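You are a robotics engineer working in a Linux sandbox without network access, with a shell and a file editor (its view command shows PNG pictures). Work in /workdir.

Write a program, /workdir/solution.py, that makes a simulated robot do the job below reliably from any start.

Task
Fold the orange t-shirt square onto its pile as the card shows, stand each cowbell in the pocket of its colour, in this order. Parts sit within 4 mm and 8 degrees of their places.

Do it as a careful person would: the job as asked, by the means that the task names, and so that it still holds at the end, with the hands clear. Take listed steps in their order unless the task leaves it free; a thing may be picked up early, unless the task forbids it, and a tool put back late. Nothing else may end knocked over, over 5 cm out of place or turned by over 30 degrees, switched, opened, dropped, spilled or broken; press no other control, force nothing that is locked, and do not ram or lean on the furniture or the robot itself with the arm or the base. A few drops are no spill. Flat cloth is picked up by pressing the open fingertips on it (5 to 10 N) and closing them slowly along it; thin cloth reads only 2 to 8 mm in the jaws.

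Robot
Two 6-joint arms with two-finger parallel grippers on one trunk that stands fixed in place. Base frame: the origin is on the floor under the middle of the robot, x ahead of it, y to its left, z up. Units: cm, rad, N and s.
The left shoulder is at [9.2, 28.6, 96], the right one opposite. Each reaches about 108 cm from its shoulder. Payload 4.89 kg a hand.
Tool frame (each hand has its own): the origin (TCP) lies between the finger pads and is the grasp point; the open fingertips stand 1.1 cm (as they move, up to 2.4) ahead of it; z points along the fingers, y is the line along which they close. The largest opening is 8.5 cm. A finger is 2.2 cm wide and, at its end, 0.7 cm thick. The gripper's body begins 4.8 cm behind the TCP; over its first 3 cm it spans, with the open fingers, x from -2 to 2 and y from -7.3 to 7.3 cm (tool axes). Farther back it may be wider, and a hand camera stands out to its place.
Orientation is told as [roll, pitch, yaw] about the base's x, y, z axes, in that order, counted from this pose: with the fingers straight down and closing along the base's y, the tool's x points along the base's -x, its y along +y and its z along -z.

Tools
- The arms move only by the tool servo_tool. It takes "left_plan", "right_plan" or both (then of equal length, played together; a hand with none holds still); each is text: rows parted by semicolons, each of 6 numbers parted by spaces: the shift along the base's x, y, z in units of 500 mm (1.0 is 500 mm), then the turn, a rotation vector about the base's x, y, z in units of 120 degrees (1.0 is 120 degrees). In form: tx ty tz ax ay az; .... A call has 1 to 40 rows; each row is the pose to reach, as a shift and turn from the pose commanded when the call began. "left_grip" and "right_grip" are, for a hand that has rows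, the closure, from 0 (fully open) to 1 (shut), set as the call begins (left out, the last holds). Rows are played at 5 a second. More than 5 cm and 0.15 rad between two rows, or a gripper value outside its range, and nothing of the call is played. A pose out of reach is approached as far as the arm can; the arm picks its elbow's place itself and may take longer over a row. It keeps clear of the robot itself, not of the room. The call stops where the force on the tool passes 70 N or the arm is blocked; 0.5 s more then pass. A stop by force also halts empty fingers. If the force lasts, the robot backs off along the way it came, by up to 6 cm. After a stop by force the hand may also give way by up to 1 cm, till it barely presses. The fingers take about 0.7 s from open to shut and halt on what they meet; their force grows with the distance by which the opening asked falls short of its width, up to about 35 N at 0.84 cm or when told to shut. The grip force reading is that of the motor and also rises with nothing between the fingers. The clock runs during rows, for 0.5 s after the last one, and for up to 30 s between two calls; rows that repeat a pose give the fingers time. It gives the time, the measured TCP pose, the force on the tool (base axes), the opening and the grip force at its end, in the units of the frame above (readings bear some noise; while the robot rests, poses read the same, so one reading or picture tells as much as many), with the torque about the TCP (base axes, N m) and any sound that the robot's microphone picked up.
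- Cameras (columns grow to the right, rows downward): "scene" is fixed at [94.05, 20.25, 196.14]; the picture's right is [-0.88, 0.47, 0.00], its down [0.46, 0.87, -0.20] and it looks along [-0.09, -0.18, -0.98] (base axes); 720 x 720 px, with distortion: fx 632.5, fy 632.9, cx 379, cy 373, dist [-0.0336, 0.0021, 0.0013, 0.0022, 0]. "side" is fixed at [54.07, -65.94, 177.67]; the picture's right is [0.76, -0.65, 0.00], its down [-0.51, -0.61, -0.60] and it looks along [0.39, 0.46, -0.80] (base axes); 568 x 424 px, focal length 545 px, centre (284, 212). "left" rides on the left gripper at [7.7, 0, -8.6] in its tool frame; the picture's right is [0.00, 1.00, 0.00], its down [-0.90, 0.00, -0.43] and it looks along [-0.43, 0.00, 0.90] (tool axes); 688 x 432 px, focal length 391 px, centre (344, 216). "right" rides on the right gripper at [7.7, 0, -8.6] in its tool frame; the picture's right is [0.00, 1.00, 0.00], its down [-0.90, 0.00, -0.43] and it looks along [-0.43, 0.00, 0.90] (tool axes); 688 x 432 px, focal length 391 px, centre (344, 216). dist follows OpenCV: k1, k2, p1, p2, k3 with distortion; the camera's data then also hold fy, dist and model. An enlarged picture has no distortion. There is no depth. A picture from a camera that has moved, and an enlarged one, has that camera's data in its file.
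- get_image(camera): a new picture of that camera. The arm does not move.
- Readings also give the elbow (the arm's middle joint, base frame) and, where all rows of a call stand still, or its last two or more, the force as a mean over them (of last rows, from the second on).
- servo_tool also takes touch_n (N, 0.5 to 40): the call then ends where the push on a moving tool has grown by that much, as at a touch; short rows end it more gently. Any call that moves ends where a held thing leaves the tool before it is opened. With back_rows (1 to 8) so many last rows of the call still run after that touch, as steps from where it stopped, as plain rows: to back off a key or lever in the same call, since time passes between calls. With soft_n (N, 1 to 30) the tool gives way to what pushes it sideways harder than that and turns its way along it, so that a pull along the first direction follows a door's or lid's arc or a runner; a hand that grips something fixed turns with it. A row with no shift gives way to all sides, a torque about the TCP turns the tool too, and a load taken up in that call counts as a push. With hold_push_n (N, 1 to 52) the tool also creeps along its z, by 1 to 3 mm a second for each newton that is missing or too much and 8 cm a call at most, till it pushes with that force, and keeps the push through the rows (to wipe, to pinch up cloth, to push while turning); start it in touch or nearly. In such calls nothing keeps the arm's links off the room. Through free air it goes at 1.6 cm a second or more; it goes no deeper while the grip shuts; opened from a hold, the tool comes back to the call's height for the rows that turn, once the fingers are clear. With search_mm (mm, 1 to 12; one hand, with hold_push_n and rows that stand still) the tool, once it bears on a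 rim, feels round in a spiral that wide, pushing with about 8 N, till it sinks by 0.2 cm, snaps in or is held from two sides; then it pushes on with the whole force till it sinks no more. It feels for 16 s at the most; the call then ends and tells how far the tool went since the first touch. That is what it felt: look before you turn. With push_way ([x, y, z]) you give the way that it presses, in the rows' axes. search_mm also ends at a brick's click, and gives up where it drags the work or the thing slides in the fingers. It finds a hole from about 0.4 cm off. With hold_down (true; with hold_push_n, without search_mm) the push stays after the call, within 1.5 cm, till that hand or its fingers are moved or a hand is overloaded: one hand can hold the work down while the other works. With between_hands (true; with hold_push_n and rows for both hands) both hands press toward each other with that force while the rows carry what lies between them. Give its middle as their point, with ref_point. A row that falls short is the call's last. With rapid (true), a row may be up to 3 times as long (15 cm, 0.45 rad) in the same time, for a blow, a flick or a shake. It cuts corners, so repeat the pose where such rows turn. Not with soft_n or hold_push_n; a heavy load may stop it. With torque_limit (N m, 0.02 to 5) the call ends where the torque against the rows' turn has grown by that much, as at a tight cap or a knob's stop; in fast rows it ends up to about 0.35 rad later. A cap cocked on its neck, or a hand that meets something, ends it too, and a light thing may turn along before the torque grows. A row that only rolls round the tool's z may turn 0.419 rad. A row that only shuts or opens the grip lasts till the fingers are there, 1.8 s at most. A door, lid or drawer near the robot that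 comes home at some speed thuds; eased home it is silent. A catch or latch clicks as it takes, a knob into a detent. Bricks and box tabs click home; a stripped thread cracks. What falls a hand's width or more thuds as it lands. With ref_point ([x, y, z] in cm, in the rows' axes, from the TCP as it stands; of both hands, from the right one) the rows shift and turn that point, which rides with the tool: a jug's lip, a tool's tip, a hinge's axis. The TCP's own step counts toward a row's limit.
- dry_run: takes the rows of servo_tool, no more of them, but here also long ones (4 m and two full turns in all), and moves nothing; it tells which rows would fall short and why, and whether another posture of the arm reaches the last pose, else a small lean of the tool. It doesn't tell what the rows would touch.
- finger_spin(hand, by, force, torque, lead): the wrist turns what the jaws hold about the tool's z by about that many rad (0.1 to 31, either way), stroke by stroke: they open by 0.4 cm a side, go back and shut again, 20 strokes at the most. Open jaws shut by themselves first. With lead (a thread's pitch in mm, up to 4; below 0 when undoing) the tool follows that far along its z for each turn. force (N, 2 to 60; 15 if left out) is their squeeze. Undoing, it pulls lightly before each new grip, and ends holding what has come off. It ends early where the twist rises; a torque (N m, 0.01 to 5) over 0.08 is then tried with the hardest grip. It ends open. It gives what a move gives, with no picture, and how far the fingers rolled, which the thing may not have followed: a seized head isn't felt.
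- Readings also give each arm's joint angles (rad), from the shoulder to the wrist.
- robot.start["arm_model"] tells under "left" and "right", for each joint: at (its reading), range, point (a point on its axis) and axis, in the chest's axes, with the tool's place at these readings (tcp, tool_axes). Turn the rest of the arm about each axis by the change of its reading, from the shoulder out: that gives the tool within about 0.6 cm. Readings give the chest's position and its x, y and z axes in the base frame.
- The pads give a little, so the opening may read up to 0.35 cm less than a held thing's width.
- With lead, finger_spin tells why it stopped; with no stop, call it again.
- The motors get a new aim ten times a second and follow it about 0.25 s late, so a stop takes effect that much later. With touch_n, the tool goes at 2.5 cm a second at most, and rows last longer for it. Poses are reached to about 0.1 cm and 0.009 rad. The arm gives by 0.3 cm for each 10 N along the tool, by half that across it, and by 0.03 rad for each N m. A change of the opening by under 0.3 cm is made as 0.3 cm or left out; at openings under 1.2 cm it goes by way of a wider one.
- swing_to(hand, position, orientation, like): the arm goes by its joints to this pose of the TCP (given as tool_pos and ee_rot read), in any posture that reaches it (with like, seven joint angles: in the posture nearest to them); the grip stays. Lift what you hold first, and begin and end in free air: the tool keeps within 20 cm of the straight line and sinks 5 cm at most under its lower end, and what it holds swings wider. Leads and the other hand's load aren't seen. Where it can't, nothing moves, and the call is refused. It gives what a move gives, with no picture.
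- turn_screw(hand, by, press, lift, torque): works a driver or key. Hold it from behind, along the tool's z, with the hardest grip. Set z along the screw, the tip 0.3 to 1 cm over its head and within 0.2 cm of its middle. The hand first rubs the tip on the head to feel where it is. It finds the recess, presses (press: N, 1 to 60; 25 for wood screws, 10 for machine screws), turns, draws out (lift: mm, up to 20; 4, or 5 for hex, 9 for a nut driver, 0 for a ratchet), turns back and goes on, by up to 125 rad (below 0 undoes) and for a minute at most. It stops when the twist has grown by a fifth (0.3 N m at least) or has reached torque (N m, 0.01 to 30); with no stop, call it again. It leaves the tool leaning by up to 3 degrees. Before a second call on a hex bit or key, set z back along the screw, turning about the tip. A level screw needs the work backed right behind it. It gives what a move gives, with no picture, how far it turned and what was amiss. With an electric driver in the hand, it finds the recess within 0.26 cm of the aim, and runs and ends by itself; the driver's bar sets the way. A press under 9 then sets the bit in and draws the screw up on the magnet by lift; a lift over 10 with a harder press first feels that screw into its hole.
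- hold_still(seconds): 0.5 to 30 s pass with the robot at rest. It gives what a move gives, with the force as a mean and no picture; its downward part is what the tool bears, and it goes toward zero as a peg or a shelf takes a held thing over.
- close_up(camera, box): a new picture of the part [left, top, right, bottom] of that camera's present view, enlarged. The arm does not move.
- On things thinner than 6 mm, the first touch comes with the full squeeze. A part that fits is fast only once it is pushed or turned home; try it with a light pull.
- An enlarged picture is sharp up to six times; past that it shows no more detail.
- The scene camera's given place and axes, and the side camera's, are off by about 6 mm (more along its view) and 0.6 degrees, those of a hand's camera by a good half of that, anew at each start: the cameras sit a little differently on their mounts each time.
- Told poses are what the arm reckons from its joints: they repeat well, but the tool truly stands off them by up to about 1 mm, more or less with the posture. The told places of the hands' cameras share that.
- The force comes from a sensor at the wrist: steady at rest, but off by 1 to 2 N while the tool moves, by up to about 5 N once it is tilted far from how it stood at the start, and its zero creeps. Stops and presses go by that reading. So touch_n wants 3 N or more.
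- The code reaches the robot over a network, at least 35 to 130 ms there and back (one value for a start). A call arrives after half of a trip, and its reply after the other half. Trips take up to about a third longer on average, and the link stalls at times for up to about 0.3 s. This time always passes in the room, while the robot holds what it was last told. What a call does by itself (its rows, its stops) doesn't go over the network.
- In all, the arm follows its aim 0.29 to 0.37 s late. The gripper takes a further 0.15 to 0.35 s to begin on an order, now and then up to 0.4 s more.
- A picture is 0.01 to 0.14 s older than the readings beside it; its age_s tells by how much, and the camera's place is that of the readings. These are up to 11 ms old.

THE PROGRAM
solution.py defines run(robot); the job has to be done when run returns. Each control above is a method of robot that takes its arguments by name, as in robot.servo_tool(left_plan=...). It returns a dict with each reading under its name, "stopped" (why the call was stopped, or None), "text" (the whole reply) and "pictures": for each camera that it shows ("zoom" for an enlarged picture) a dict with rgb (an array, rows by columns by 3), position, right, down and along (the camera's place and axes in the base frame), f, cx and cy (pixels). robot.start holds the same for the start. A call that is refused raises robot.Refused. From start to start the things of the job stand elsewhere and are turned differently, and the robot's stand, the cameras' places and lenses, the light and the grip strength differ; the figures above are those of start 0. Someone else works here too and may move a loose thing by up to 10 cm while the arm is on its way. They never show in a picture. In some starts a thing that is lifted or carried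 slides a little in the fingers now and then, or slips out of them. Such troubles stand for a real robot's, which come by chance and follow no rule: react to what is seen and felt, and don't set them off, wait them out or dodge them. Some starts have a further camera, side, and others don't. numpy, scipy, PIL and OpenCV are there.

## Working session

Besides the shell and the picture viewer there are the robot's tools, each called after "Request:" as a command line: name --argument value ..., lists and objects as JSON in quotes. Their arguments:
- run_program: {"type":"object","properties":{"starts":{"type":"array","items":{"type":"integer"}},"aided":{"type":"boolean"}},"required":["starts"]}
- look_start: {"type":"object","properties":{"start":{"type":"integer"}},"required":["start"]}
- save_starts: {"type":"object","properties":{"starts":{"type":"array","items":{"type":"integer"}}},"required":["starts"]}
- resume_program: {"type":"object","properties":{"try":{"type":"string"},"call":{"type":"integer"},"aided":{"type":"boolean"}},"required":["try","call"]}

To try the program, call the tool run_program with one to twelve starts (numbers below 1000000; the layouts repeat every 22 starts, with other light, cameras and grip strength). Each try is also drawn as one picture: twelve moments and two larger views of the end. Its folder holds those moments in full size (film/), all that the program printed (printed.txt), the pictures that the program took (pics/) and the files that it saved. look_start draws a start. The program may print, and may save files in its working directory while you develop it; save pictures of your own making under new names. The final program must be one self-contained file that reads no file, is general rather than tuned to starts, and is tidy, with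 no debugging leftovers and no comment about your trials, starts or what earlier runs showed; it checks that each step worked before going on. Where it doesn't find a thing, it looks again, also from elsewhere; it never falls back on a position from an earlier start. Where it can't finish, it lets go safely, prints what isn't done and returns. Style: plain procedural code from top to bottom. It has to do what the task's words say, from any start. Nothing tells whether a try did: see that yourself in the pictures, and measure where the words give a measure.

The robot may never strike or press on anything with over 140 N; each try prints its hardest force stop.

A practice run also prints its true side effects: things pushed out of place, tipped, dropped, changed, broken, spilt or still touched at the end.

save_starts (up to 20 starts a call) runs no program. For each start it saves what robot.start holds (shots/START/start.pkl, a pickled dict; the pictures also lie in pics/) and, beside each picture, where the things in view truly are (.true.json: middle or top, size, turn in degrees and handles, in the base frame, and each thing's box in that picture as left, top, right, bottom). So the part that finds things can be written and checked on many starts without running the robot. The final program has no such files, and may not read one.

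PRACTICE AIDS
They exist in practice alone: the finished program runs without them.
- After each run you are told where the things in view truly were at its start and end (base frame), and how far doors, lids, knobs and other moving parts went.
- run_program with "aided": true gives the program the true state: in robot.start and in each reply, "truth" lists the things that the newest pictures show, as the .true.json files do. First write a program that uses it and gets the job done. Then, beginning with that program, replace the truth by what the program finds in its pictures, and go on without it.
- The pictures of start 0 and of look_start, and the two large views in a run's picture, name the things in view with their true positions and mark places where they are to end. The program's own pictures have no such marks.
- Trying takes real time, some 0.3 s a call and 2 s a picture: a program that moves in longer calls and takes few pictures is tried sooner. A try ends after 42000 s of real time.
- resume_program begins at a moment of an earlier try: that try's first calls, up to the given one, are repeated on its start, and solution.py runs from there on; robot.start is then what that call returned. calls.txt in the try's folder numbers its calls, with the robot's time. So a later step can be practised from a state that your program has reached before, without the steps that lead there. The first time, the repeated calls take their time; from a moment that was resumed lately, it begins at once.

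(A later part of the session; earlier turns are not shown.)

```bash
cd /workdir && cat src/d_things.py src/f_run.py
```

```text
# ---------------------------------------------------------------- room for the hand

def slab(middle, yaw, half, height):
    """Points all over a level rectangle."""
    local = np.stack(np.meshgrid(*[np.linspace(-size, size, int(2 * size) + 2) for size in half]), -1).reshape(-1, 2)
    return np.column_stack([local @ about_z(yaw)[:2, :2].T + middle, np.full(len(local), height)])


def obstacles(without):
    """Points on all things on the table but one."""
    bell = np.vstack([BELL_BODY[::2], (BELL_BODY[:24:2] + BELL_BODY[24:48:2]) / 2, BELL_LOOP])
    parts = [bell @ pose[1].T + pose[0] for colour, pose in state["bells"].items() if colour != without]
    parts.append(slab(*state["pile"], PILE_HEIGHT + 2.5))
    if without != "board":
        parts += [slab(*state["board"], BOARD_HALF, height) for height in (1.2, POCKET_RIM)]
    if "heap" in state:
        middle = state["heap"].mean(0)
        parts += [np.insert(middle + (state["heap"][::2] - middle) * size, 2, height, 1)
                  for size, height in ((1.3, 0.8), (1.0, 3.0), (0.8, 6.0))]
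    return np.vstack(parts)


def hand_boxes(width):
    """Middles and half sizes of boxes round the pads, the links, the body, the wrist and the camera."""
    ahead = tips_ahead(width)
    return (np.array([(0, 0, ahead - 1.9), (0, 0, ahead - 5.5), (0, 0, -6.4), (0, 0, -18), (7.0, 0, -9.5)]),
            np.array([(1.1, width / 2 + 0.75, 1.9), (1.4, width / 2 + 2.5, 1.7), (2.0, 5.6 + width / 5, 1.6),
                      (4.2, 4.4, 10), (2.8, 3.0, 2.2)]))


def over_table(pose, width):
    middles, halves = hand_boxes(width)
    return (pose[0][2] + middles @ pose[1][2] - halves @ np.abs(pose[1][2])).min()


def has_room(hand, pose, width, points):
    """Whether the hand reaches a pose and touches neither the table nor any of the points there."""
    if lean_of(pose[1]) > 56 or over_table(pose, width) < 0.15 or not reaches(hand, pose):
        return False
    middles, halves = hand_boxes(width)
    local = (points[np.linalg.norm(points - pose[0], axis=1) < 22] - pose[0]) @ pose[1]
    return np.linalg.norm(np.maximum(np.abs(local[:, None] - middles) - halves, 0), axis=-1).min(initial=9) > 0.4


def awkwardness(hand, pose):
    """A cost for a pose: rolled far, near the end of the reach or over on the other arm's side."""
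    spare, roll, _ = posture(hand, pose)
    return max(0, abs(roll) - 60) / 20 + max(0, 6 - spare) / 2 + 3 * (hand != nearer_hand(pose[0][:2]))


# ---------------------------------------------------------------- carrying bells

def bell_grasps(pose):
    """Ways to hold a bell, the best first, as hand, pose and the bell's width between the fingers."""
    if stands(pose):
        yaw = bearing(pose[1][:, 0])
        kinds = [(yaw + turn, lean, along, (2.5, 3.6)[turn % 180 > 0], 4 * (turn % 180 > 0) + abs(lean) / 6 + 3 * (along > 3))
                 for turn in (0, 90, 180, 270) for lean in (0, 14, -14, 26, -26, 36) for along in (2.7, 3.6)]
    else:
        mouth = bearing(-pose[1][:, 2])
        kinds = [(mouth + turn, lean, 2.4, 3.6, cost) for turn, lean, cost in (
            (0, 37, 0), (180, -50, 0), (0, 0, 5), (180, 0, 5), (0, 20, 8), (180, 25, 8), (180, 37, 10))]
    found = []
    for yaw, lean, along, width, cost in kinds:
        turn, point = grip_turn(yaw, lean), pose[0] + along * pose[1][:, 2]
        grasp = tips_at(point, point[2], turn, width - 0.4)
        floor = pose[0][2] - 1.25 * (not stands(pose))
        grasp = backed(grasp, -1.0 + max(0.0, floor + 0.3 - over_table(backed(grasp, -1.0), 2.5)) / -turn[2, 2])
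        found += [(cost + awkwardness(hand, grasp), hand, grasp, width) for hand in HANDS if reaches(hand, grasp)]
    return [way[1:] for way in sorted(found, key=lambda way: way[0])]


def plan_carry(colour, goals):
    """The hand, its grasp, the bell's width and the first of the goals that it can be taken to, or None."""
    pose, points = state["bells"][colour], obstacles(colour)
    for hand, grasp, width in bell_grasps(pose):
        if has_room(hand, grasp, width + 2.0, points) and reaches(hand, backed(grasp, 8)):
            for goal in goals:
                there = carried(grasp, pose, goal)
                if has_room(hand, there, width + 1.1, points) and reaches(hand, shifted(there, UP * 8)):
                    return hand, grasp, width, goal
    return None


def pick_bell(colour, goals):
    """Looks at a bell from just above and takes it. Returns the plan for it, or None if it isn't in the hand."""
    hand, grasp, width, _ = plan_carry(colour, goals)
    travel({hand: backed(grasp, 8)}, {hand: OPEN})
    shot, old = take(hand), state["bells"][colour]
    score, pose = fit_bell(shot, bell_place(old), 3.0, old[0][2] - 1.25 * (not stands(old)), not stands(old))
    if score < 0.36:
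        return None
    state["bells"][colour] = pose
    plan = plan_carry(colour, goals) if stands(pose) == stands(old) else None
    if plan is None:
        return None
    hand, grasp, width, _ = plan
    if angle_between(grasp, state["aim"][hand]) > 17 or hand != shot["camera"]:
        travel({hand: backed(grasp, 8)})
    move(hand, [backed(grasp, 6)], widths={hand: width + 2.0}, hold=2)
    if move(hand, [grasp], step=0.5, hold=1, touch_n=6):
        set_fingers({hand: 0.0}, 4)
        if width - 1.4 < opening(hand) < width + 0.2:
            return plan
    let_go_of_bell(hand, width)
    return None


def let_go_of_bell(hand, width):
    set_fingers({hand: width + 1.1}, 3)
    move(hand, [backed(state["aim"][hand], 5), raised(backed(state["aim"][hand], 5))], step=3)


def carry_height(colour, start, end):
    """How far above the table a carried bell stays clear of what stands along its way."""
    points = obstacles(colour)
    beside = to_segment(points[:, :2], start, end)
    return 1.5 + max(points[beside < 4.5, 2].max(initial=0), points[beside < 11, 2].max(initial=0) - 4)


def lower_bell(hand, pose):
    """Lowers the held bell till it touches. Returns how far above the pose that is, or None if nothing is there."""
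    if move(hand, [shifted(pose, UP * 1.1)], step=0.5, touch_n=6):
        if move(hand, [shifted(pose, -UP * 0.7)], step=0.2, touch_n=4):
            return None
    return measured(hand)[0][2] - pose[0][2]


def held_bell(shot, hand, expected):
    """The pose of the bell in the hand, which may have slid or swung between the pads."""
    position, turn = measured(hand)
    shifts = grid(1.0, 0.05)[:, [0, 2, 1]] @ turn.T
    best = (0.3, expected)
    for swing in range(-24, 25, 2):
        swung = Rotation.from_rotvec(turn[:, 1] * np.radians(swing)).as_matrix()
        pose = carried(expected, (position, turn), (position, swung @ turn))
        scores = edge_match(shot, bell_outline(shot, pose), shifts) - 0.15 * np.abs(shifts @ turn[:, 0])
        if scores.max() > best[0]:
            best = scores.max(), shifted(pose, shifts[scores.argmax()])
    return best[1]


def carry_bell(colour, goals, into_pocket=False):
    """Takes a bell to the first of the goals that it can get to. Tells whether it was set down there."""
    plan = pick_bell(colour, goals)
    if plan is None:
        return False
    hand, grasp, width, goal = plan
    pose = state["bells"][colour]
    there = carried(grasp, pose, goal)
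    height = carry_height(colour, bell_place(pose), bell_place(goal)) + 1.5 * (not stands(pose))
    way = [shifted(grasp, UP * max(1.5, height - pose[0][2])), shifted(there, UP * max(2.2, height - goal[0][2]))]
    done = move(hand, way + [shifted(there, UP * 2.2)], step=3, hold=1) and opening(hand) > 1.0
    if done and into_pocket:
        done = seat_held_bell(hand, colour, carried(pose, grasp, measured(hand)), goal)
    elif done:
        done = lower_bell(hand, there) is not None
    if not done and opening(hand) > 1.0:
        move(hand, [shifted(state["aim"][hand], -UP * 12)], step=0.4, touch_n=4)
    let_go_of_bell(hand, width)
    return done


def seat_held_bell(hand, colour, expected, goal):
    """Measures the held bell and the board in one picture, then feels the bell into its pocket."""
    shot = take(hand)
    board = fit_board(shot, state["board"], 0.8)
    if board is not None:
        note_board(shot, board)
    yaw = state["board"][1] + 180 * (goal[1][:2, 0] @ heading(state["board"][1]) < 0)
    goal = pocket_pose(colour)[0], about_z(yaw)
    there = carried(measured(hand), held_bell(shot, hand, expected), goal)
    there = carried(state["aim"][hand], measured(hand), there)
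    for offset in ((0, 0), (0.25, 0), (-0.25, 0), (0, 0.25), (0, -0.25), (0.3, 0.3), (-0.3, -0.3), (0.3, -0.3), (-0.3, 0.3)):
        pose = shifted(there, goal[1] @ (*offset, 0))
        move(hand, [shifted(pose, UP * 1.2)], step=1, hold=1)
        gap = lower_bell(hand, pose)
        if gap is None or gap < 0.25:
            return gap is not None
        move(hand, [shifted(state["aim"][hand], UP * 0.7)])
    return False


def gap_to(areas, places):
    return np.min([to_rectangle(places, *area) for area in areas], axis=0)


def free_spots(colour, keep_off, near):
    """Places to set a bell down outside some areas: those near a place and with room round them first."""
    places = grid(34, 1.5)[:, :2] + (34, -34)
    points = obstacles(colour)
    room = np.min(np.linalg.norm(places[:, None] - points[points[:, 2] < 2, :2], axis=-1), 1)
    reach = np.min([np.linalg.norm(places - state["shoulder"][hand][:2], axis=1) for hand in HANDS], 0)
    good = on_table(places, 3.0) & (room > 3.2) & (gap_to([(*state["board"], BOARD_HALF), *keep_off], places) > 3.2)
    cost = np.linalg.norm(places - near, axis=1) + 3 * np.maximum(0, 7 - room) + 2 * np.maximum(0, np.abs(reach - 70) - 16)
    return places[good][np.argsort(cost[good])][:40]


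def set_aside(colour, keep_off, near=None):
    """Stands a bell on a free spot. One that lies so that it can't be stood up is first turned round."""
    pose = state["bells"][colour]
    spots = free_spots(colour, keep_off, bell_place(pose) if near is None else near)
    yaw = bearing(pose[1][:, 0] if stands(pose) else -pose[1][:, 2])
    turns = (0, 30, -30, 60, -60, 90, -90, 120, -120, 150, -150, 180)
    choices = [[bell_pose(spot, yaw + 90 * (not stands(pose)) + turn) for spot in spots for turn in turns]]
    if not stands(pose):
        inward = bearing(state["shoulder"][nearer_hand(bell_place(pose))][:2] - bell_place(pose))
        choices.append([bell_pose(spot, inward + turn, lying=True) for spot in spots for turn in turns[:5]])
    for goals in choices:
        if plan_carry(colour, goals):
            carry_bell(colour, goals)
            return True
    return False


# ---------------------------------------------------------------- sliding the board

def board_way(start, end):
    return [(start[0] + (end[0] - start[0]) * share, start[1] + (end[1] - start[1]) * share) for share in np.linspace(0, 1, 9)]


def swept(start, end, offset):
    """The areas that the board, and a hand that holds it this far from its middle, pass over."""
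    way = board_way(start, end)
    return ([(*board, BOARD_HALF) for board in way]
            + [(middle + offset * heading(yaw + 90), yaw, np.array([6.6, 1.5])) for middle, yaw in way])


def plan_slide(goal, points):
    """The hand, the offset of its grasp and its poses for sliding the board to a goal: past the fewest bells."""
    bells = np.array([bell_place(pose) for pose in state["bells"].values()])
    plans = []
    for offset in (0, 2.7, -2.7, 5.4, -5.4, 8.1, -8.1, 10.8, -10.8):
        hits = np.sum(gap_to(swept(state["board"], goal, offset), bells) < 2.4)
        for hand, side, lean in ((hand, side, lean) for hand in HANDS for side in (90, -90) for lean in (0, 18, 32)):
            poses = [tips_at(middle + offset * heading(yaw + 90), 0.5 + 0.018 * lean, grip_turn(yaw + side, lean), 6.6)
                     for middle, yaw in board_way(state["board"], goal)]
            if all(has_room(hand, pose, OPEN - 0.5, points) for pose in poses[::4]):
                cost = 10 * hits + abs(offset) / 3 + lean / 6 + max(awkwardness(hand, pose) for pose in poses[::4])
                plans.append((cost, hand, offset, poses))
    return min(plans, key=lambda plan: plan[0])[1:] if plans else None


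def slide_board(goal):
    """Looks at the board from just above, takes it across its width and slides it along the table."""
    hand, _, poses = plan_slide(goal, np.empty((0, 3)))
    travel({hand: backed(poses[0], 14)}, {hand: OPEN})
    shot = take(hand)
    board = fit_board(shot, state["board"], 1.0)
    if board is None:
        return
    note_board(shot, board)
    hand, _, poses = plan_slide(goal, np.empty((0, 3)))
    travel({hand: backed(poses[0], 7)}, {hand: OPEN - 0.5})
    if move(hand, poses[:1], step=0.5, touch_n=6):
        set_fingers({hand: 6.0}, 3)
        if opening(hand) > 6.15:
            move(hand, poses, step=1.5, hold=1)
    set_fingers({hand: OPEN - 0.5}, 3)
    move(hand, [backed(state["aim"][hand], 7)])


def board_refuge(area):
    """The place outside an area to which the board is slid with the least ado."""
    middle, yaw = state["board"]
    shifts = grid(40, 1.0)[:, :2]
    shifts = shifts[on_table(middle + shifts, 4.0)]
    bells = np.array([bell_place(pose) for pose in state["bells"].values()])
    staying = bells[to_rectangle(bells, *area) > 3.0]
    reach = np.min([np.linalg.norm(middle + shifts - state["shoulder"][hand][:2], axis=1) for hand in HANDS], 0)
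    best = (np.inf,)
    for turn in range(-90, 91, 10):
        rim = pieces(box(middle, yaw + turn, BOARD_HALF, 0), True, 2.0)[:, 0, :2] + shifts[:, None]
        overhang = np.maximum(rim[..., 1].max(1), -3 * rim[..., 0].min(1)).clip(0)
        hits = np.zeros((len(shifts), len(staying)), bool)
        for share in np.linspace(0, 1, 6):
            hits |= to_rectangle(staying - share * shifts[:, None], middle, yaw + share * turn, BOARD_HALF) < 2.4
        cost = np.linalg.norm(shifts, axis=1) + abs(turn) / 4 + 8 * hits.sum(1) + 1.5 * overhang + 2 * (reach - 88).clip(0)
        cost[(to_rectangle(rim, *area).min(1) < 0.7) | (overhang > 2.0)] = np.inf
        if cost.min() < best[0]:
            best = cost.min(), middle + shifts[cost.argmin()], yaw + turn
    if np.isinf(best[0]):
        raise Trouble("there is no room on the table to fold the shirt")
    return best[1:]


def arrange(goal_of_board, keep_off):
    """Slides the board to where the function goal_of_board says, and takes the bells out of its way and the areas."""
    for _ in range(16):
        goal, areas = goal_of_board(), []
        if goal is not None:
            plan = plan_slide(goal, np.empty((0, 3)))
            if plan is None:
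                raise Trouble("the board is out of reach")
            areas = swept(state["board"], goal, plan[1])
        blocking = [colour for colour, pose in state["bells"].items()
                    if areas and gap_to(areas, bell_place(pose)) < 2.4 or keep_off and gap_to(keep_off, bell_place(pose)) < 2.6]
        if blocking:
            if not any(set_aside(colour, areas + keep_off) for colour in blocking):
                raise Trouble("a cowbell is in the way and cannot be moved")
        elif goal is not None:
            slide_board(goal)
        else:
            return
        survey()
    raise Trouble("the board and the cowbells don't get to their places")


def clear_area(area):
    def refuge():
        inside = to_rectangle(slab(*state["board"], BOARD_HALF, 0)[:, :2], *area).min() < -0.3
        if inside and "board's home" not in state:
            state["board's home"] = state["board"]
        return board_refuge(area) if inside else None

    arrange(refuge, [area])


def put_board_back():
    def home():
        middle, yaw = state.get("board's home", state["board"])
        astray = np.linalg.norm(middle - state["board"][0]) > 1.5 or abs(yaw - state["board"][1]) > 6
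        return (middle, yaw) if astray else None

    arrange(home, [])


# ---------------------------------------------------------------- the bells into their pockets

def check_pockets():
    """Looks at the board from close by and notes which bells stand in their pockets."""
    shot = look(state["board"][0], 34, 12, min(state["board"][1] + np.array([0, 180]), key=lambda yaw: abs(wrap(
        yaw - bearing(state["board"][0] - state["shoulder"][nearer_hand(state["board"][0])][:2])))))
    board = fit_board(shot, state["board"], 1.0) or spot_board(shot)
    if board is None:
        return False
    note_board(shot, board)
    for colour in list(state["seated"]):
        goal = pocket_pose(colour)
        score, pose = fit_bell(shot, bell_place(goal), 1.0, POCKET_FLOOR)
        off, turned = np.linalg.norm(pose[0] - goal[0]), abs(wrap(bearing(pose[1][:, 0]) - board[1], 180))
        if score < 0.35 or not stands(pose) or off > 0.4 or turned > 9 or bell_colour(shot, pose) != colour:
            state["seated"].remove(colour)
    return True


def seat_bells():
    for _ in range(24):
        waiting = [colour for colour in COLOURS if colour not in state["seated"] and colour in state["bells"]]
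        if not waiting:
            if check_pockets() and len(state["seated"]) == len(COLOURS):
                return
        for colour in waiting:
            pocket = pocket_pose(colour)
            goals = [pocket, (pocket[0], about_z(180) @ pocket[1])]
            if stands(state["bells"][colour]) and plan_carry(colour, goals):
                if carry_bell(colour, goals, into_pocket=True):
                    state["seated"].add(colour)
                break
        else:
            any(set_aside(colour, [], state["board"][0]) for colour in waiting)
        survey()
    raise Trouble("not in their pockets: " + ", ".join(sorted(set(COLOURS) - state["seated"])))


# ---------------------------------------------------------------- the job

def folding_frame(line, mirror):
    return np.array([0.0, line, 0.0]), np.diag([1.0, mirror, 1.0])


def choose_workplace():
    """The folding frame in which the arms reach all parts of the shirt best, and the crease's distance from the edge."""
    mirror = -1 if bearing(state["axes"][0]) < -20 else 1

    def strain(line):
        frame = folding_frame(line, mirror)
        hem, neck = ((state["shoulder"][hand] - frame[0]) @ frame[1][:, :2] for hand in hands_in(frame))

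        def beyond(shoulder, x, y, gain=0):
            """How far a place lies out of reach for a hand that gains so much by leaning along x."""
            return max(0.0, np.hypot(max(0, abs(x - shoulder[0]) - gain), y - shoulder[1]) - 91)

        collar = min(beyond(hem, 18, -21, 3) + beyond(neck, 4, 18, 12) + beyond(hem, 18, 18, 3),
                     1 + beyond(hem, 4, -21, 12) + beyond(neck, 18, 18, 7) + beyond(neck, 18, -21, 3))
        return (beyond(neck, 27, 17, 9) + beyond(hem, 27, 21) / 2 + beyond(neck, 35, -9) / 3 + collar
                + max(0.0, line + 54) / 3 + abs(hem[1] + neck[1]) / 40)

    line = min(np.arange(box(*state["pile"], 0)[:, 1].max() + 28, -29, 0.5), key=strain)
    return folding_frame(line, mirror), 2.6 if strain(line) < 5 else 1.8


def fold_shirt():
    frame, front = choose_workplace()
    clear_area((table_point(frame, 14, 0)[:2] - (0, 14.5), 0.0, np.array([24, 40])))
    spread_shirt(folding_frame(frame[0][1], 1))
    lay_face_down(frame, front)
    fold_far_side(frame)
    fold_in_half(frame)
    put_on_pile(frame)


def run(robot):
    state.clear()
    state.update(robot=robot, reply=robot.start, tint={}, mount={}, bells={}, seated=set())
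    first_survey()
    fold_shirt()
    survey()
    put_board_back()
    seat_bells()
    travel({})
```

```bash
cd /workdir && cat src/e_shirt.py
```

```text
# ---------------------------------------------------------------- pinching cloth

def level_grips(hand, tips, turn):
    """Ways to get the fingertips to a place, the cheapest first: leaned so that both stay about level, swung round if need be."""
    level, outward = bearing(np.cross(turn[:, 1], UP)), bearing(tips - state["shoulder"][hand])
    ways = []
    for swing, lean, tilt in itertools.product(range(-75, 76, 15), range(-72, 73, 6), (0, 6)):
        option = leaning(tilt, outward) @ about_z(swing) @ leaning(lean, level) @ turn
        if lean_of(option) < 50 and reaches(hand, tips_at(tips, tips[2], option), 1.3):
            ways.append((abs(swing) + abs(lean) / 2 + 3 * tilt + max(0, lean_of(option) - max(25, lean_of(turn))), option))
    return sorted(ways, key=lambda way: way[0])[:40]


def pinch_poses(grasps, widths):
    """The poses nearest to the wished-for grasps that the arms reach without meeting each other."""
    choices = itertools.product(*(level_grips(hand, *grasp) for hand, grasp in grasps.items()))
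    for choice in sorted(choices, key=lambda ways: sum(way[0] for way in ways)):
        poses = {hand: tips_at(tips, tips[2] + 0.011 * lean_of(turn), turn, widths[hand])
                 for (hand, (tips, _)), (_, turn) in zip(grasps.items(), choice)}
        if least_gap([poses, {hand: raised(pose, 11) for hand, pose in poses.items()}]) > 3.1:
            return poses
    raise Trouble("the shirt lies out of reach")


def pinch(grasps, widths):
    """Presses open fingertips on the cloth and shuts them. A grasp is the point on the cloth and the hand's turn."""
    widths = dict(zip(grasps, widths))
    poses = pinch_poses(grasps, widths)
    travel({hand: shifted(pose, UP * 6) for hand, pose in poses.items()}, widths, hold=2)
    free = {hand: push_up(hand) for hand in poses}
    move_through([{hand: shifted(pose, UP * 1.5) for hand, pose in poses.items()}, poses], step=3, hold=2)
    for last in (False, False, False, True):
        lack = {hand: 7.0 - (push_up(hand) - free[hand]) for hand in poses}
        poses = {hand: shifted(pose, -UP * 0.03 * lack[hand]) for hand, pose in poses.items()}
        if last or max(lack.values()) < 5.5:
            break
        move_through([poses], hold=2)
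    play({hand: [backed(pose, (tips_ahead(0) - tips_ahead(widths[hand])) * share) for share in (0.25, 0.5, 0.75, 1)]
          for hand, pose in poses.items()}, dict.fromkeys(poses, 0.0))
    if max(opening(hand) for hand in poses) > 0.9:
        set_fingers(dict.fromkeys(poses, 0.0))
    if holds_cloth(poses):
        return True
    let_go(poses)
    return False


def holds_cloth(hands):
    return min(opening(hand) for hand in hands) >= 0.1


def let_go(hands, width=3.0):
    """Opens the fingers a little and draws them off the cloth."""
    play({hand: [shifted(state["aim"][hand], UP * 0.06 * row) for row in (1, 2, 3)] for hand in hands}, dict.fromkeys(hands, width))
    move_through([{hand: shifted(backed(state["aim"][hand], 4), UP * rise) for hand in hands} for rise in (2, 8)])


def draw_cloth(stations, step, hold=1):
    """Carries the held cloth through stations. If it is lost on the way, the hands take the rest back and let go."""
    start = {hand: state["aim"][hand] for hand in stations[0]}
    if move_through(stations, step=step, hold=hold) and holds_cloth(start):
        return True
    passed = np.argmin([sum(np.linalg.norm(station[hand][0] - state["aim"][hand][0]) for hand in start) for station in stations])
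    move_through([*stations[:passed][::-1], {hand: shifted(pose, UP) for hand, pose in start.items()}], step=step)
    let_go(start)
    return False


def fold_over(ends, flips, step=3.0, flatness=0.5):
    """Carries the held cloth in an arch to these points and lets go. The hands tip over with it, as far as they have room."""
    def arch(hand, flip):
        start, turn = tips_of(state["aim"][hand]), state["aim"][hand][1]
        way = ends[hand] - start
        while flip > 0 and lean_of(leaning(flip, bearing(-way)) @ turn) > 48:
            flip -= 3
        return [tips_at(start + way * share, start[2] + way[2] * share + 0.3 * (1 - share)
                        + 0.35 * np.linalg.norm(way) * abs(np.sin(np.pi * share)) ** flatness, leaning(flip * share, bearing(-way)) @ turn)
                for share in (0.04, 0.12, 0.25, 0.5, 0.75, 0.88, 0.96, 1.0)]

    options = [[dict(zip(ends, pair)) for pair in zip(*map(arch, ends, np.multiply(flips, shares)))]
               for shares in ((1, 1), (1, 0.5), (0.5, 1), (1, 0), (0, 1), (0, 0))]
    if not draw_cloth(max(options, key=lambda stations: min(4.0, least_gap(stations[3:]))), step):
        return False
    let_go(ends)
    return True


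# ---------------------------------------------------------------- the folding frame
# The shirt is folded in a frame of its own, given as origin and axes: x runs in from the table's edge, and y along
# that edge from the shirt's middle toward its hem. The frame is a mirrored one where the hem lies to the right.

def hands_in(frame):
    """The hand on the hem's side and the hand on the collar's side."""
    return HANDS if np.linalg.det(frame[1]) > 0 else HANDS[::-1]


def table_point(frame, x, y, height=0.0):
    return frame[0] + frame[1] @ (x, y, height)


def placed(frame, pair):
    """A pair of poses in a folding frame, that on the hem's side first, as the hands' poses in the table's frame."""
    return {hand: (table_point(frame, *position), frame[1] @ turn * (1, np.linalg.det(frame[1]), 1))
            for hand, (position, turn) in zip(hands_in(frame), pair)}


def turned(yaw, forward=0.0, left=0.0):
    """Fingers closing across the bearing yaw, leaned to the left and then away from the table's edge."""
    return leaning(forward, 0) @ leaning(left, 90) @ grip_turn(yaw)


def look_at_shirt(frame, middle, half, height, distance=50):
    """The shirt's outline in a frame; it is sought from higher up and by the other hand if need be."""
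    middle = table_point(frame, *middle)[:2]
    hand = nearer_hand(middle)
    for hand, more in ((hand, 0), (hand, 8), (HANDS[hand == "left"], 4)):
        outline = shirt_outline(look(middle, distance + more, 12, bearing(frame[1][:, 0]), hand), middle, half + 2 * more, height)
        if outline is not None:
            return (outline - frame[0][:2]) @ frame[1][:2, :2]
    raise Trouble("the shirt cannot be found")


def check_size(outline, least, most, stage):
    size = np.ptp(outline, axis=0)
    if np.any(size < least) or np.any(size > most):
        raise Trouble("the shirt has not come to lie " + stage)


def edge_line(outline, axis, sign, low, high):
    """The straight line along one side of an outline, as its coordinate on an axis by the other coordinate."""
    marks = np.arange(low, high, 0.5)
    near = np.abs(outline[:, 1 - axis] - marks[:, None]) < 0.3
    kept = near.any(1)
    if kept.sum() < 6:
        raise Trouble("the shirt doesn't lie as it should")
    values = sign * np.where(near, sign * outline[:, axis], -np.inf).max(1)
    for _ in range(3):
        line = np.poly1d(np.polyfit(marks[kept], values[kept], 1))
        misses = np.abs(values - line(marks))
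        kept = misses < max(0.3, np.percentile(misses[kept], 85))
    return line


def extreme(outline, toward):
    """The middle of the part of an outline that lies farthest toward a bearing."""
    ahead = outline @ heading(toward)
    return outline[ahead > ahead.max() - 0.4].mean(0)


# ---------------------------------------------------------------- folding

TUNE = {"depth": 3.3, "over": 1.5, "tip": 40, "slack": 0.5, "first tip": 8, "collar": 0.5, "press": 18}


def spread_shirt(frame):
    """Lifts the heap by a sleeve and the other shoulder, and draws it over the table's edge so that it lies open."""
    def both(x, height, half, forward, inward=10):
        return placed(frame, [tips_at((x, side * half), height, turned(-90 * side, forward, -inward * side)) for side in (1, -1)])

    for _ in range(4):
        middle = state["heap"].mean(0)
        heap = shirt_outline(look(middle, 38, 8, hand="right"), middle, 22, 0.8)
        if heap is None or np.linalg.norm(heap.mean(0) - middle) > 5:
            survey_cloth()
            continue
        sleeve, shoulder = heap_ends(heap)
        axis = bearing(shoulder - sleeve)
        grasps = {"left": ((*sleeve, 0.1) + about_z(axis) @ (2.2, -2.1, 0), grip_turn(axis - 3.5, 15)),
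                  "right": ((*shoulder, 0.15) + about_z(axis) @ (-1.3, 1.0, 0), grip_turn(axis + 138.5, 15))}
        if pinch(grasps, (5.0, 5.0)) and draw_cloth([
                {hand: shifted(state["aim"][hand], UP * 18) for hand in HANDS}, both(8, 34, 22, 0, 20), both(-6, 32, 22, 0), both(-5, 24, 22, 0),
                both(12, 16, 22, 0), both(29, 11, 22, 20), both(29, 8, 21, 25), both(22, 1, 20, 25)], 4.2, 0):
            let_go(HANDS, 3.5)
            del state["heap"]
            return
    raise Trouble("the shirt cannot be picked up")


def lay_face_down(frame, front):
    """Lifts the shirt by one side, lays it face down along the table's edge and folds that side in, at x = front."""
    def held(pair):
        """A hand whose wrist would roll too far on the way holds the cloth the other way round."""
        return {hand: (position, turn @ about_z(180 * (abs(wrap(bearing(-frame[1][:, 1]) - bearing(frame[0] - state["shoulder"][hand]))) > 135)))
                for hand, (position, turn) in placed(frame, pair).items()}

    def both(beyond, height, forward):
        """Both hands at this height; at beyond = 0 the crease lies in its place."""
        return held([tips_at((front + beyond - flap, 1 + half * side), height, turned(-90, forward)) for flap, side in zip(flaps, (1, -1))])

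    for attempt in range(3):
        outline = look_at_shirt(frame, (18, 0), 30, 0.4)
        check_size(outline, (22, 38), (46, 54), "spread out")
        collar = outline[outline[:, 0] > outline[:, 0].max() - 2.5, 1]
        out = np.clip((collar.max() + collar.min()) / 2, -2, 2) + 15
        hem = extreme(outline[outline[:, 0] < outline[:, 0].min() + 9], 135) + (1.4 + 0.3 * attempt, -0.7 - 0.3 * attempt)
        shoulder = np.array([edge_line(outline, 0, 1, out - 3, out + 2)(out) - 1.8 - 0.4 * attempt, out])
        flaps, half = (4.9, 3.5), 19.5
        if not pinch(held([((*hem, 0.05), grip_turn(0, 33)), ((*shoulder, -0.05), grip_turn(0, 12))]), (3.5, 4.5)):
            continue
        stations = [{hand: shifted(state["aim"][hand], UP * 10) for hand in HANDS}]
        for share, height, spread in ((0.25, 23, 15), (0.6, 36, 16.5), (1.0, 44, 17)):
            middle = (hem + shoulder) / 2 * (1 - share) + np.array([18, 1]) * share
            apart, turn = spread * heading(180 - 90 * share), grip_turn(-90 * share)
            stations.append(held([tips_at(middle + apart, height, leaning(25 * (1 - share), 0) @ turn),
                                  tips_at(middle - apart, height, leaning(20 * (1 - share), 45) @ turn)]))
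        if not draw_cloth(stations + [both(15.6, 44, 0), both(37.6, 43, 55)], 4.1, 2):
            continue
        half += np.clip((4.0 - tension()) / 8, -1.3, 0.4)
        stations = [both(*station) for station in ((37.6, 43, 55), (38.6, 34.5, 55), (21.6, 17, 45), (4, 4, 45), (0, 1.3, 45))]
        ends = [table_point(frame, front + flaps[0], half - 0.3, 1.3), table_point(frame, front + flaps[1], 1 - half, 1.3)]
        if draw_cloth(stations, 4.1, 0) and fold_over(dict(zip(hands_in(frame), ends)), (85, 85), 2.0):
            return
    raise Trouble("the spread shirt cannot be picked up")


def fold_far_side(frame):
    """Folds the far side and its sleeve in, by the hem's corner and the sleeve's tip."""
    for attempt in range(3):
        outline = look_at_shirt(frame, (18, 0), 30, 0.4)
        check_size(outline, (25, 39), (40, 51), "face down with one side folded in")
        collar, hem = outline[:, 1].min(), outline[:, 1].max()
        near = edge_line(outline, 0, -1, collar + 9, hem - 3)
        side = edge_line(outline, 0, 1, hem - 14, hem - 4.5)(hem - 2.5)
        hem = edge_line(outline, 1, 1, side - 13, side - 1.5)
        inset = 0.75 + 0.4 * attempt
        corner, tip = np.array([side - inset, hem(side - 1) - 1.3]), extreme(outline, 0) - (inset, 0)
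        grasps = placed(frame, [((*corner, 0.0), grip_turn(-90)), ((*tip, -0.05), grip_turn(90))])
        if not pinch(grasps, (3.5, 3.5)):
            continue
        ends = {}
        for hand, place in zip(grasps, (corner, tip)):
            closing = frame[1][:, :2].T @ state["aim"][hand][1][:, 1]
            held = place - 1.75 * closing * np.sign(closing[0]) - (0.5 * abs(closing[1]), 0)
            x = 2 * (near(held[1]) + FOLDED[1] - 0.8) - held[0] - 0.6
            ends[hand] = table_point(frame, x, held[1] + (place is corner) * (hem(x) - hem(side - 1)) / 2, 1.4)
        if fold_over(ends, (45, 45)):
            return
    raise Trouble("the shirt's far side cannot be picked up")


def fold_in_half(frame):
    """Brings collar and hem together with the collar on top, which turns the print up."""
    def strain(pair):
        """How badly the way to the hem suits the arms when the hands take the collar's corners in this order."""
        stations = [placed(frame, [tips_at((x, y + shift), 0, turn) for (x, y, _), turn in pair]) for shift in (0, 20, 40)]
        return max(extra_lean(hand, station[hand]) for station in stations for hand in HANDS) + 8 * max(0, 4 - least_gap(stations))

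    for attempt in range(4):
        outline = look_at_shirt(frame, (13, 0), 28, 0.6, 46)
        check_size(outline, (14, 39), (24, 51), "in a strip")
        collar, hem = outline[:, 1].min(), outline[:, 1].max()
        near, far = edge_line(outline, 0, -1, collar + 9, hem - 3), edge_line(outline, 0, 1, collar + 16, hem - 3)
        middle, width = (near + far) / 2, 4.2 + 0.3 * attempt
        corners = [((x, outline[np.abs(outline[:, 0] - x) < 1.1, 1].min() - 0.7 + width / 2, 0.1), leaning(7, 90) @ grip_turn(0, lean))
                   for x, lean in ((far(collar + 3) - 1.9, 8), (near(collar + 3) + 2.6 + 0.3 * attempt, 38))]
        pair = min(corners, corners[::-1], key=strain)
        if not pinch(placed(frame, pair), (width, width)):
            continue
        ends = {}
        for hand, ((x, y, _), _) in zip(hands_in(frame), pair):
            end = hem - TUNE["collar"] - (y + width / 2 - collar)
            ends[hand] = table_point(frame, x + middle(end) - middle(y), end, 2.4)
        if fold_over(ends, (42, 42), flatness=0.8):
            return
    raise Trouble("the shirt's collar cannot be picked up")


# ---------------------------------------------------------------- onto the pile

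def find_pile(height=PILE_HEIGHT):
    for distance in (42, 54):
        middle = state["pile"][0]
        pile = pile_rectangle(look(middle, distance, 8, hand="right"), middle, height)
        if pile is not None:
            state["pile"] = pile
            if np.linalg.norm(pile[0] - middle) < 5:
                return
    if pile is None:
        raise Trouble("the pile cannot be found")


def slide_pile(goal, height):
    """Presses the right hand's open fingertips on the pile, slides it along the table and sees where it has got to."""
    for _ in range(3):
        middle = state["pile"][0]
        if np.linalg.norm(goal - middle) < 1.5:
            return
        outward = bearing(middle + goal - 2 * state["shoulder"]["right"][:2])
        places = [place - 2 * heading(outward) for place in (middle, goal)]
        turns = [grip_turn(outward, lean) for lean in range(0, 52, 3)]
        turn = next((turn for turn in turns if all(reaches("right", tips_at(place, height, turn, OPEN)) for place in places)), None)
        if turn is None:
            raise Trouble("the pile is out of reach")
        travel({"right": tips_at(places[0], height + 3, turn, OPEN)}, {"right": OPEN})
        if not move("right", [tips_at(places[0], PILE_HEIGHT - 1, turn, OPEN)], step=0.5, touch_n=7):
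            here = state["aim"]["right"]
            slid = shifted(here, np.append(goal - middle + 0.4 * unit(goal - middle), 0))
            move("right", [here] * 6 + [slid], step=1.8, hold=1, hold_push_n=TUNE["press"], push_way=[0, 0, -1])
            state["pile"] = goal, *state["pile"][1:]
        move("right", [shifted(state["aim"]["right"], UP * 8)], step=2)
        find_pile(height)
    if np.linalg.norm(goal - state["pile"][0]) > 4.0:
        raise Trouble("the pile does not slide to where it should")


def holding(grips, lying, ahead, height, tip_over):
    """Both hands with the folded shirt. The grips are places and turns in the frame of a shirt that lies so."""
    middle, yaw = lying[:2]
    return {hand: tips_at(middle + about_z(yaw)[:2, :2] @ (place + (ahead, 0)), height, leaning(tip_over, yaw) @ about_z(yaw) @ turn)
            for hand, (place, turn) in grips.items()}


def way_to_pile(grips, packet, pile):
    """The stations that take the folded shirt up by its fold and round, and those that lay it on the pile, open end first."""
    length = packet[2][0] - np.mean([place[0] for place, _ in grips.values()])
    clear, tip_over = PILE_HEIGHT + length + 2.5, TUNE["tip"]
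    lift = [holding(grips, packet, *station) for station in ((0, 3, 5), (2, 10, 0), (4, clear, 0))]
    for share in (0.25, 0.5, 0.75, 1.0):
        lying = packet[0] + (pile[0] - packet[0]) * share, packet[1] + wrap(pile[1] - packet[1]) * share
        lift.append(holding(grips, lying, 4 + (length + TUNE["over"] - 4) * share ** 2, clear, tip_over * share ** 2))
    lay = [holding(grips, pile, ahead, PILE_HEIGHT + height, tip_over) for ahead, height in (
        (length + TUNE["over"], length), (length + TUNE["over"] - 2, length - 3), (0.5 * length + 1, 0.5 * length - 0.5), (2.5, 3.2), (-TUNE["slack"], 1.9))]
    return lift, lay


def choose_grips(places, packet, pile):
    """The strain on the arms, and the grips at these places on the fold, for the hands' leans that suit the way best."""
    def stations(grips):
        lift, lay = way_to_pile(grips, packet, pile)
        return [holding(grips, packet, -2, 0.3, 8), *lift[2::2], lay[-1]]

    def strain(hand, grip):
        poses = [station[hand] for station in stations({hand: grip})]
        rolls = np.array([posture(hand, pose)[1] for pose in poses])
        twisted = np.abs(rolls).max() > 160 or np.abs(np.diff(rolls)).max() > 120
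        return 99 * twisted + sum(max(0, 1.5 - posture(hand, pose)[0]) for pose in poses) + lean_of(grip[1]) / 40

    options = []
    for hand, place in places.items():
        grips = [(place, leaning(lean, -90 * SIDE[hand]) @ grip_turn(yaw)) for lean in (-10, 0, 12, 24, 36) for yaw in (90, -90)]
        options.append([(strain(hand, grip), grip) for grip in grips])
    best = (np.inf,)
    for (left_strain, left), (right_strain, right) in sorted(itertools.product(*options), key=lambda pair: pair[0][0] + pair[1][0]):
        if left_strain + right_strain < best[0]:
            grips = {"left": left, "right": right}
            best = min(best, (left_strain + right_strain + 4 * max(0, 4.2 - least_gap(stations(grips))), grips), key=lambda way: way[0])
    return best


def pile_berth(packet):
    """The place to which the pile is slid, clear of the folded shirt, for both hands to reach it."""
    home, yaw, half = state["pile"]
    room = packet[0] - 2 * heading(packet[1]), packet[1], packet[2] + (4.0, 2.0)
    nearest = np.array([1.2 - box(np.zeros(2), yaw, half, 0)[:, 0].min(), home[1]])
    while to_rectangle(slab(nearest + (0, 0.5), yaw, half, 0)[:, :2], *room).min() > 0 and nearest[1] < packet[0][1]:
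        nearest += (0, 0.5)
    places = {hand: np.array([3.3 - packet[2][0], (packet[2][1] - 2.2) * side]) for hand, side in SIDE.items()}
    berths = np.linspace(nearest, home, 9)[:5]
    strains = np.array([choose_grips(places, packet, (berth, yaw))[0] for berth in berths])
    return berths[strains < strains.min() + 0.4][-1]


def see_packet(middle, yaw):
    """Notes the folded shirt's rectangle, and returns its outline in that: x points to the collar."""
    outline = look_at_shirt((np.zeros(3), np.eye(3)), middle, 20, 1.0, 42)
    middle, yaw, _ = state["packet"] = rectangle_of(outline, yaw)
    outline = (outline - middle) @ about_z(yaw)[:2, :2]
    check_size(outline, FOLDED - 4, FOLDED + 6, "folded in half")
    return outline


def lift_onto_pile():
    """Pinches the folded shirt at both ends of its fold, lifts it so that it hangs, and lays it on the pile."""
    for attempt in range(3):
        outline = see_packet(*state["packet"][:2])
        packet, depth = state["packet"], TUNE["depth"] + 0.5 * attempt
        fold = edge_line(outline, 0, -1, 3 - packet[2][1], packet[2][1] - 3)
        places = {}
        for hand, side in SIDE.items():
            across = edge_line(outline, 1, side, fold(0) + 2, fold(0) + 9)(fold(0) + 3) - 2.2 * side
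            places[hand] = np.array([fold(across) + depth, across])
        grips, width = choose_grips(places, packet, state["pile"])[1], depth + 0.8
        if pinch({hand: (tips_of(pose), pose[1]) for hand, pose in holding(grips, packet, -width / 2, 0.15, TUNE["first tip"]).items()}, (width, width)):
            lift, lay = way_to_pile(grips, packet, state["pile"])
            if draw_cloth(lift, 2.6, 3) and draw_cloth(lay, 1.6):
                let_go(HANDS)
                del state["packet"]
                return
    raise Trouble("the folded shirt cannot be lifted onto its pile")


def overhang():
    """How far the stack stands out beyond the pile's own edges: at the collar, the left, the fold and the right."""
    middle, yaw, half = state["pile"]
    view = plan_view(look(middle, 42, 8, hand="right"), middle, 30, PILE_HEIGHT + 0.5, 5)
    parts = blobs(opened(cloth_mask(view), 7), 1)
    if not parts:
        raise Trouble("the pile cannot be found")
    local = (outline_of(view, parts[0]) - middle) @ about_z(yaw)[:2, :2]
    return np.concatenate([local.max(0) - half, -local.min(0) - half])


def put_on_pile(frame):
    """Fetches the pile to where both hands reach it, lays the folded shirt on it and slides it back."""
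    see_packet(table_point(frame, 12, 10)[:2], bearing(frame[1][:, 1]))
    find_pile()
    home = state["pile"][0]
    slide_pile(pile_berth(state["packet"]), PILE_HEIGHT)
    lift_onto_pile()
    out = overhang().max()
    slide_pile(home, PILE_HEIGHT + 2)
    if out > 2.5:
        print("Not done well: the shirt stands out over its pile by %.1f cm." % out)
```

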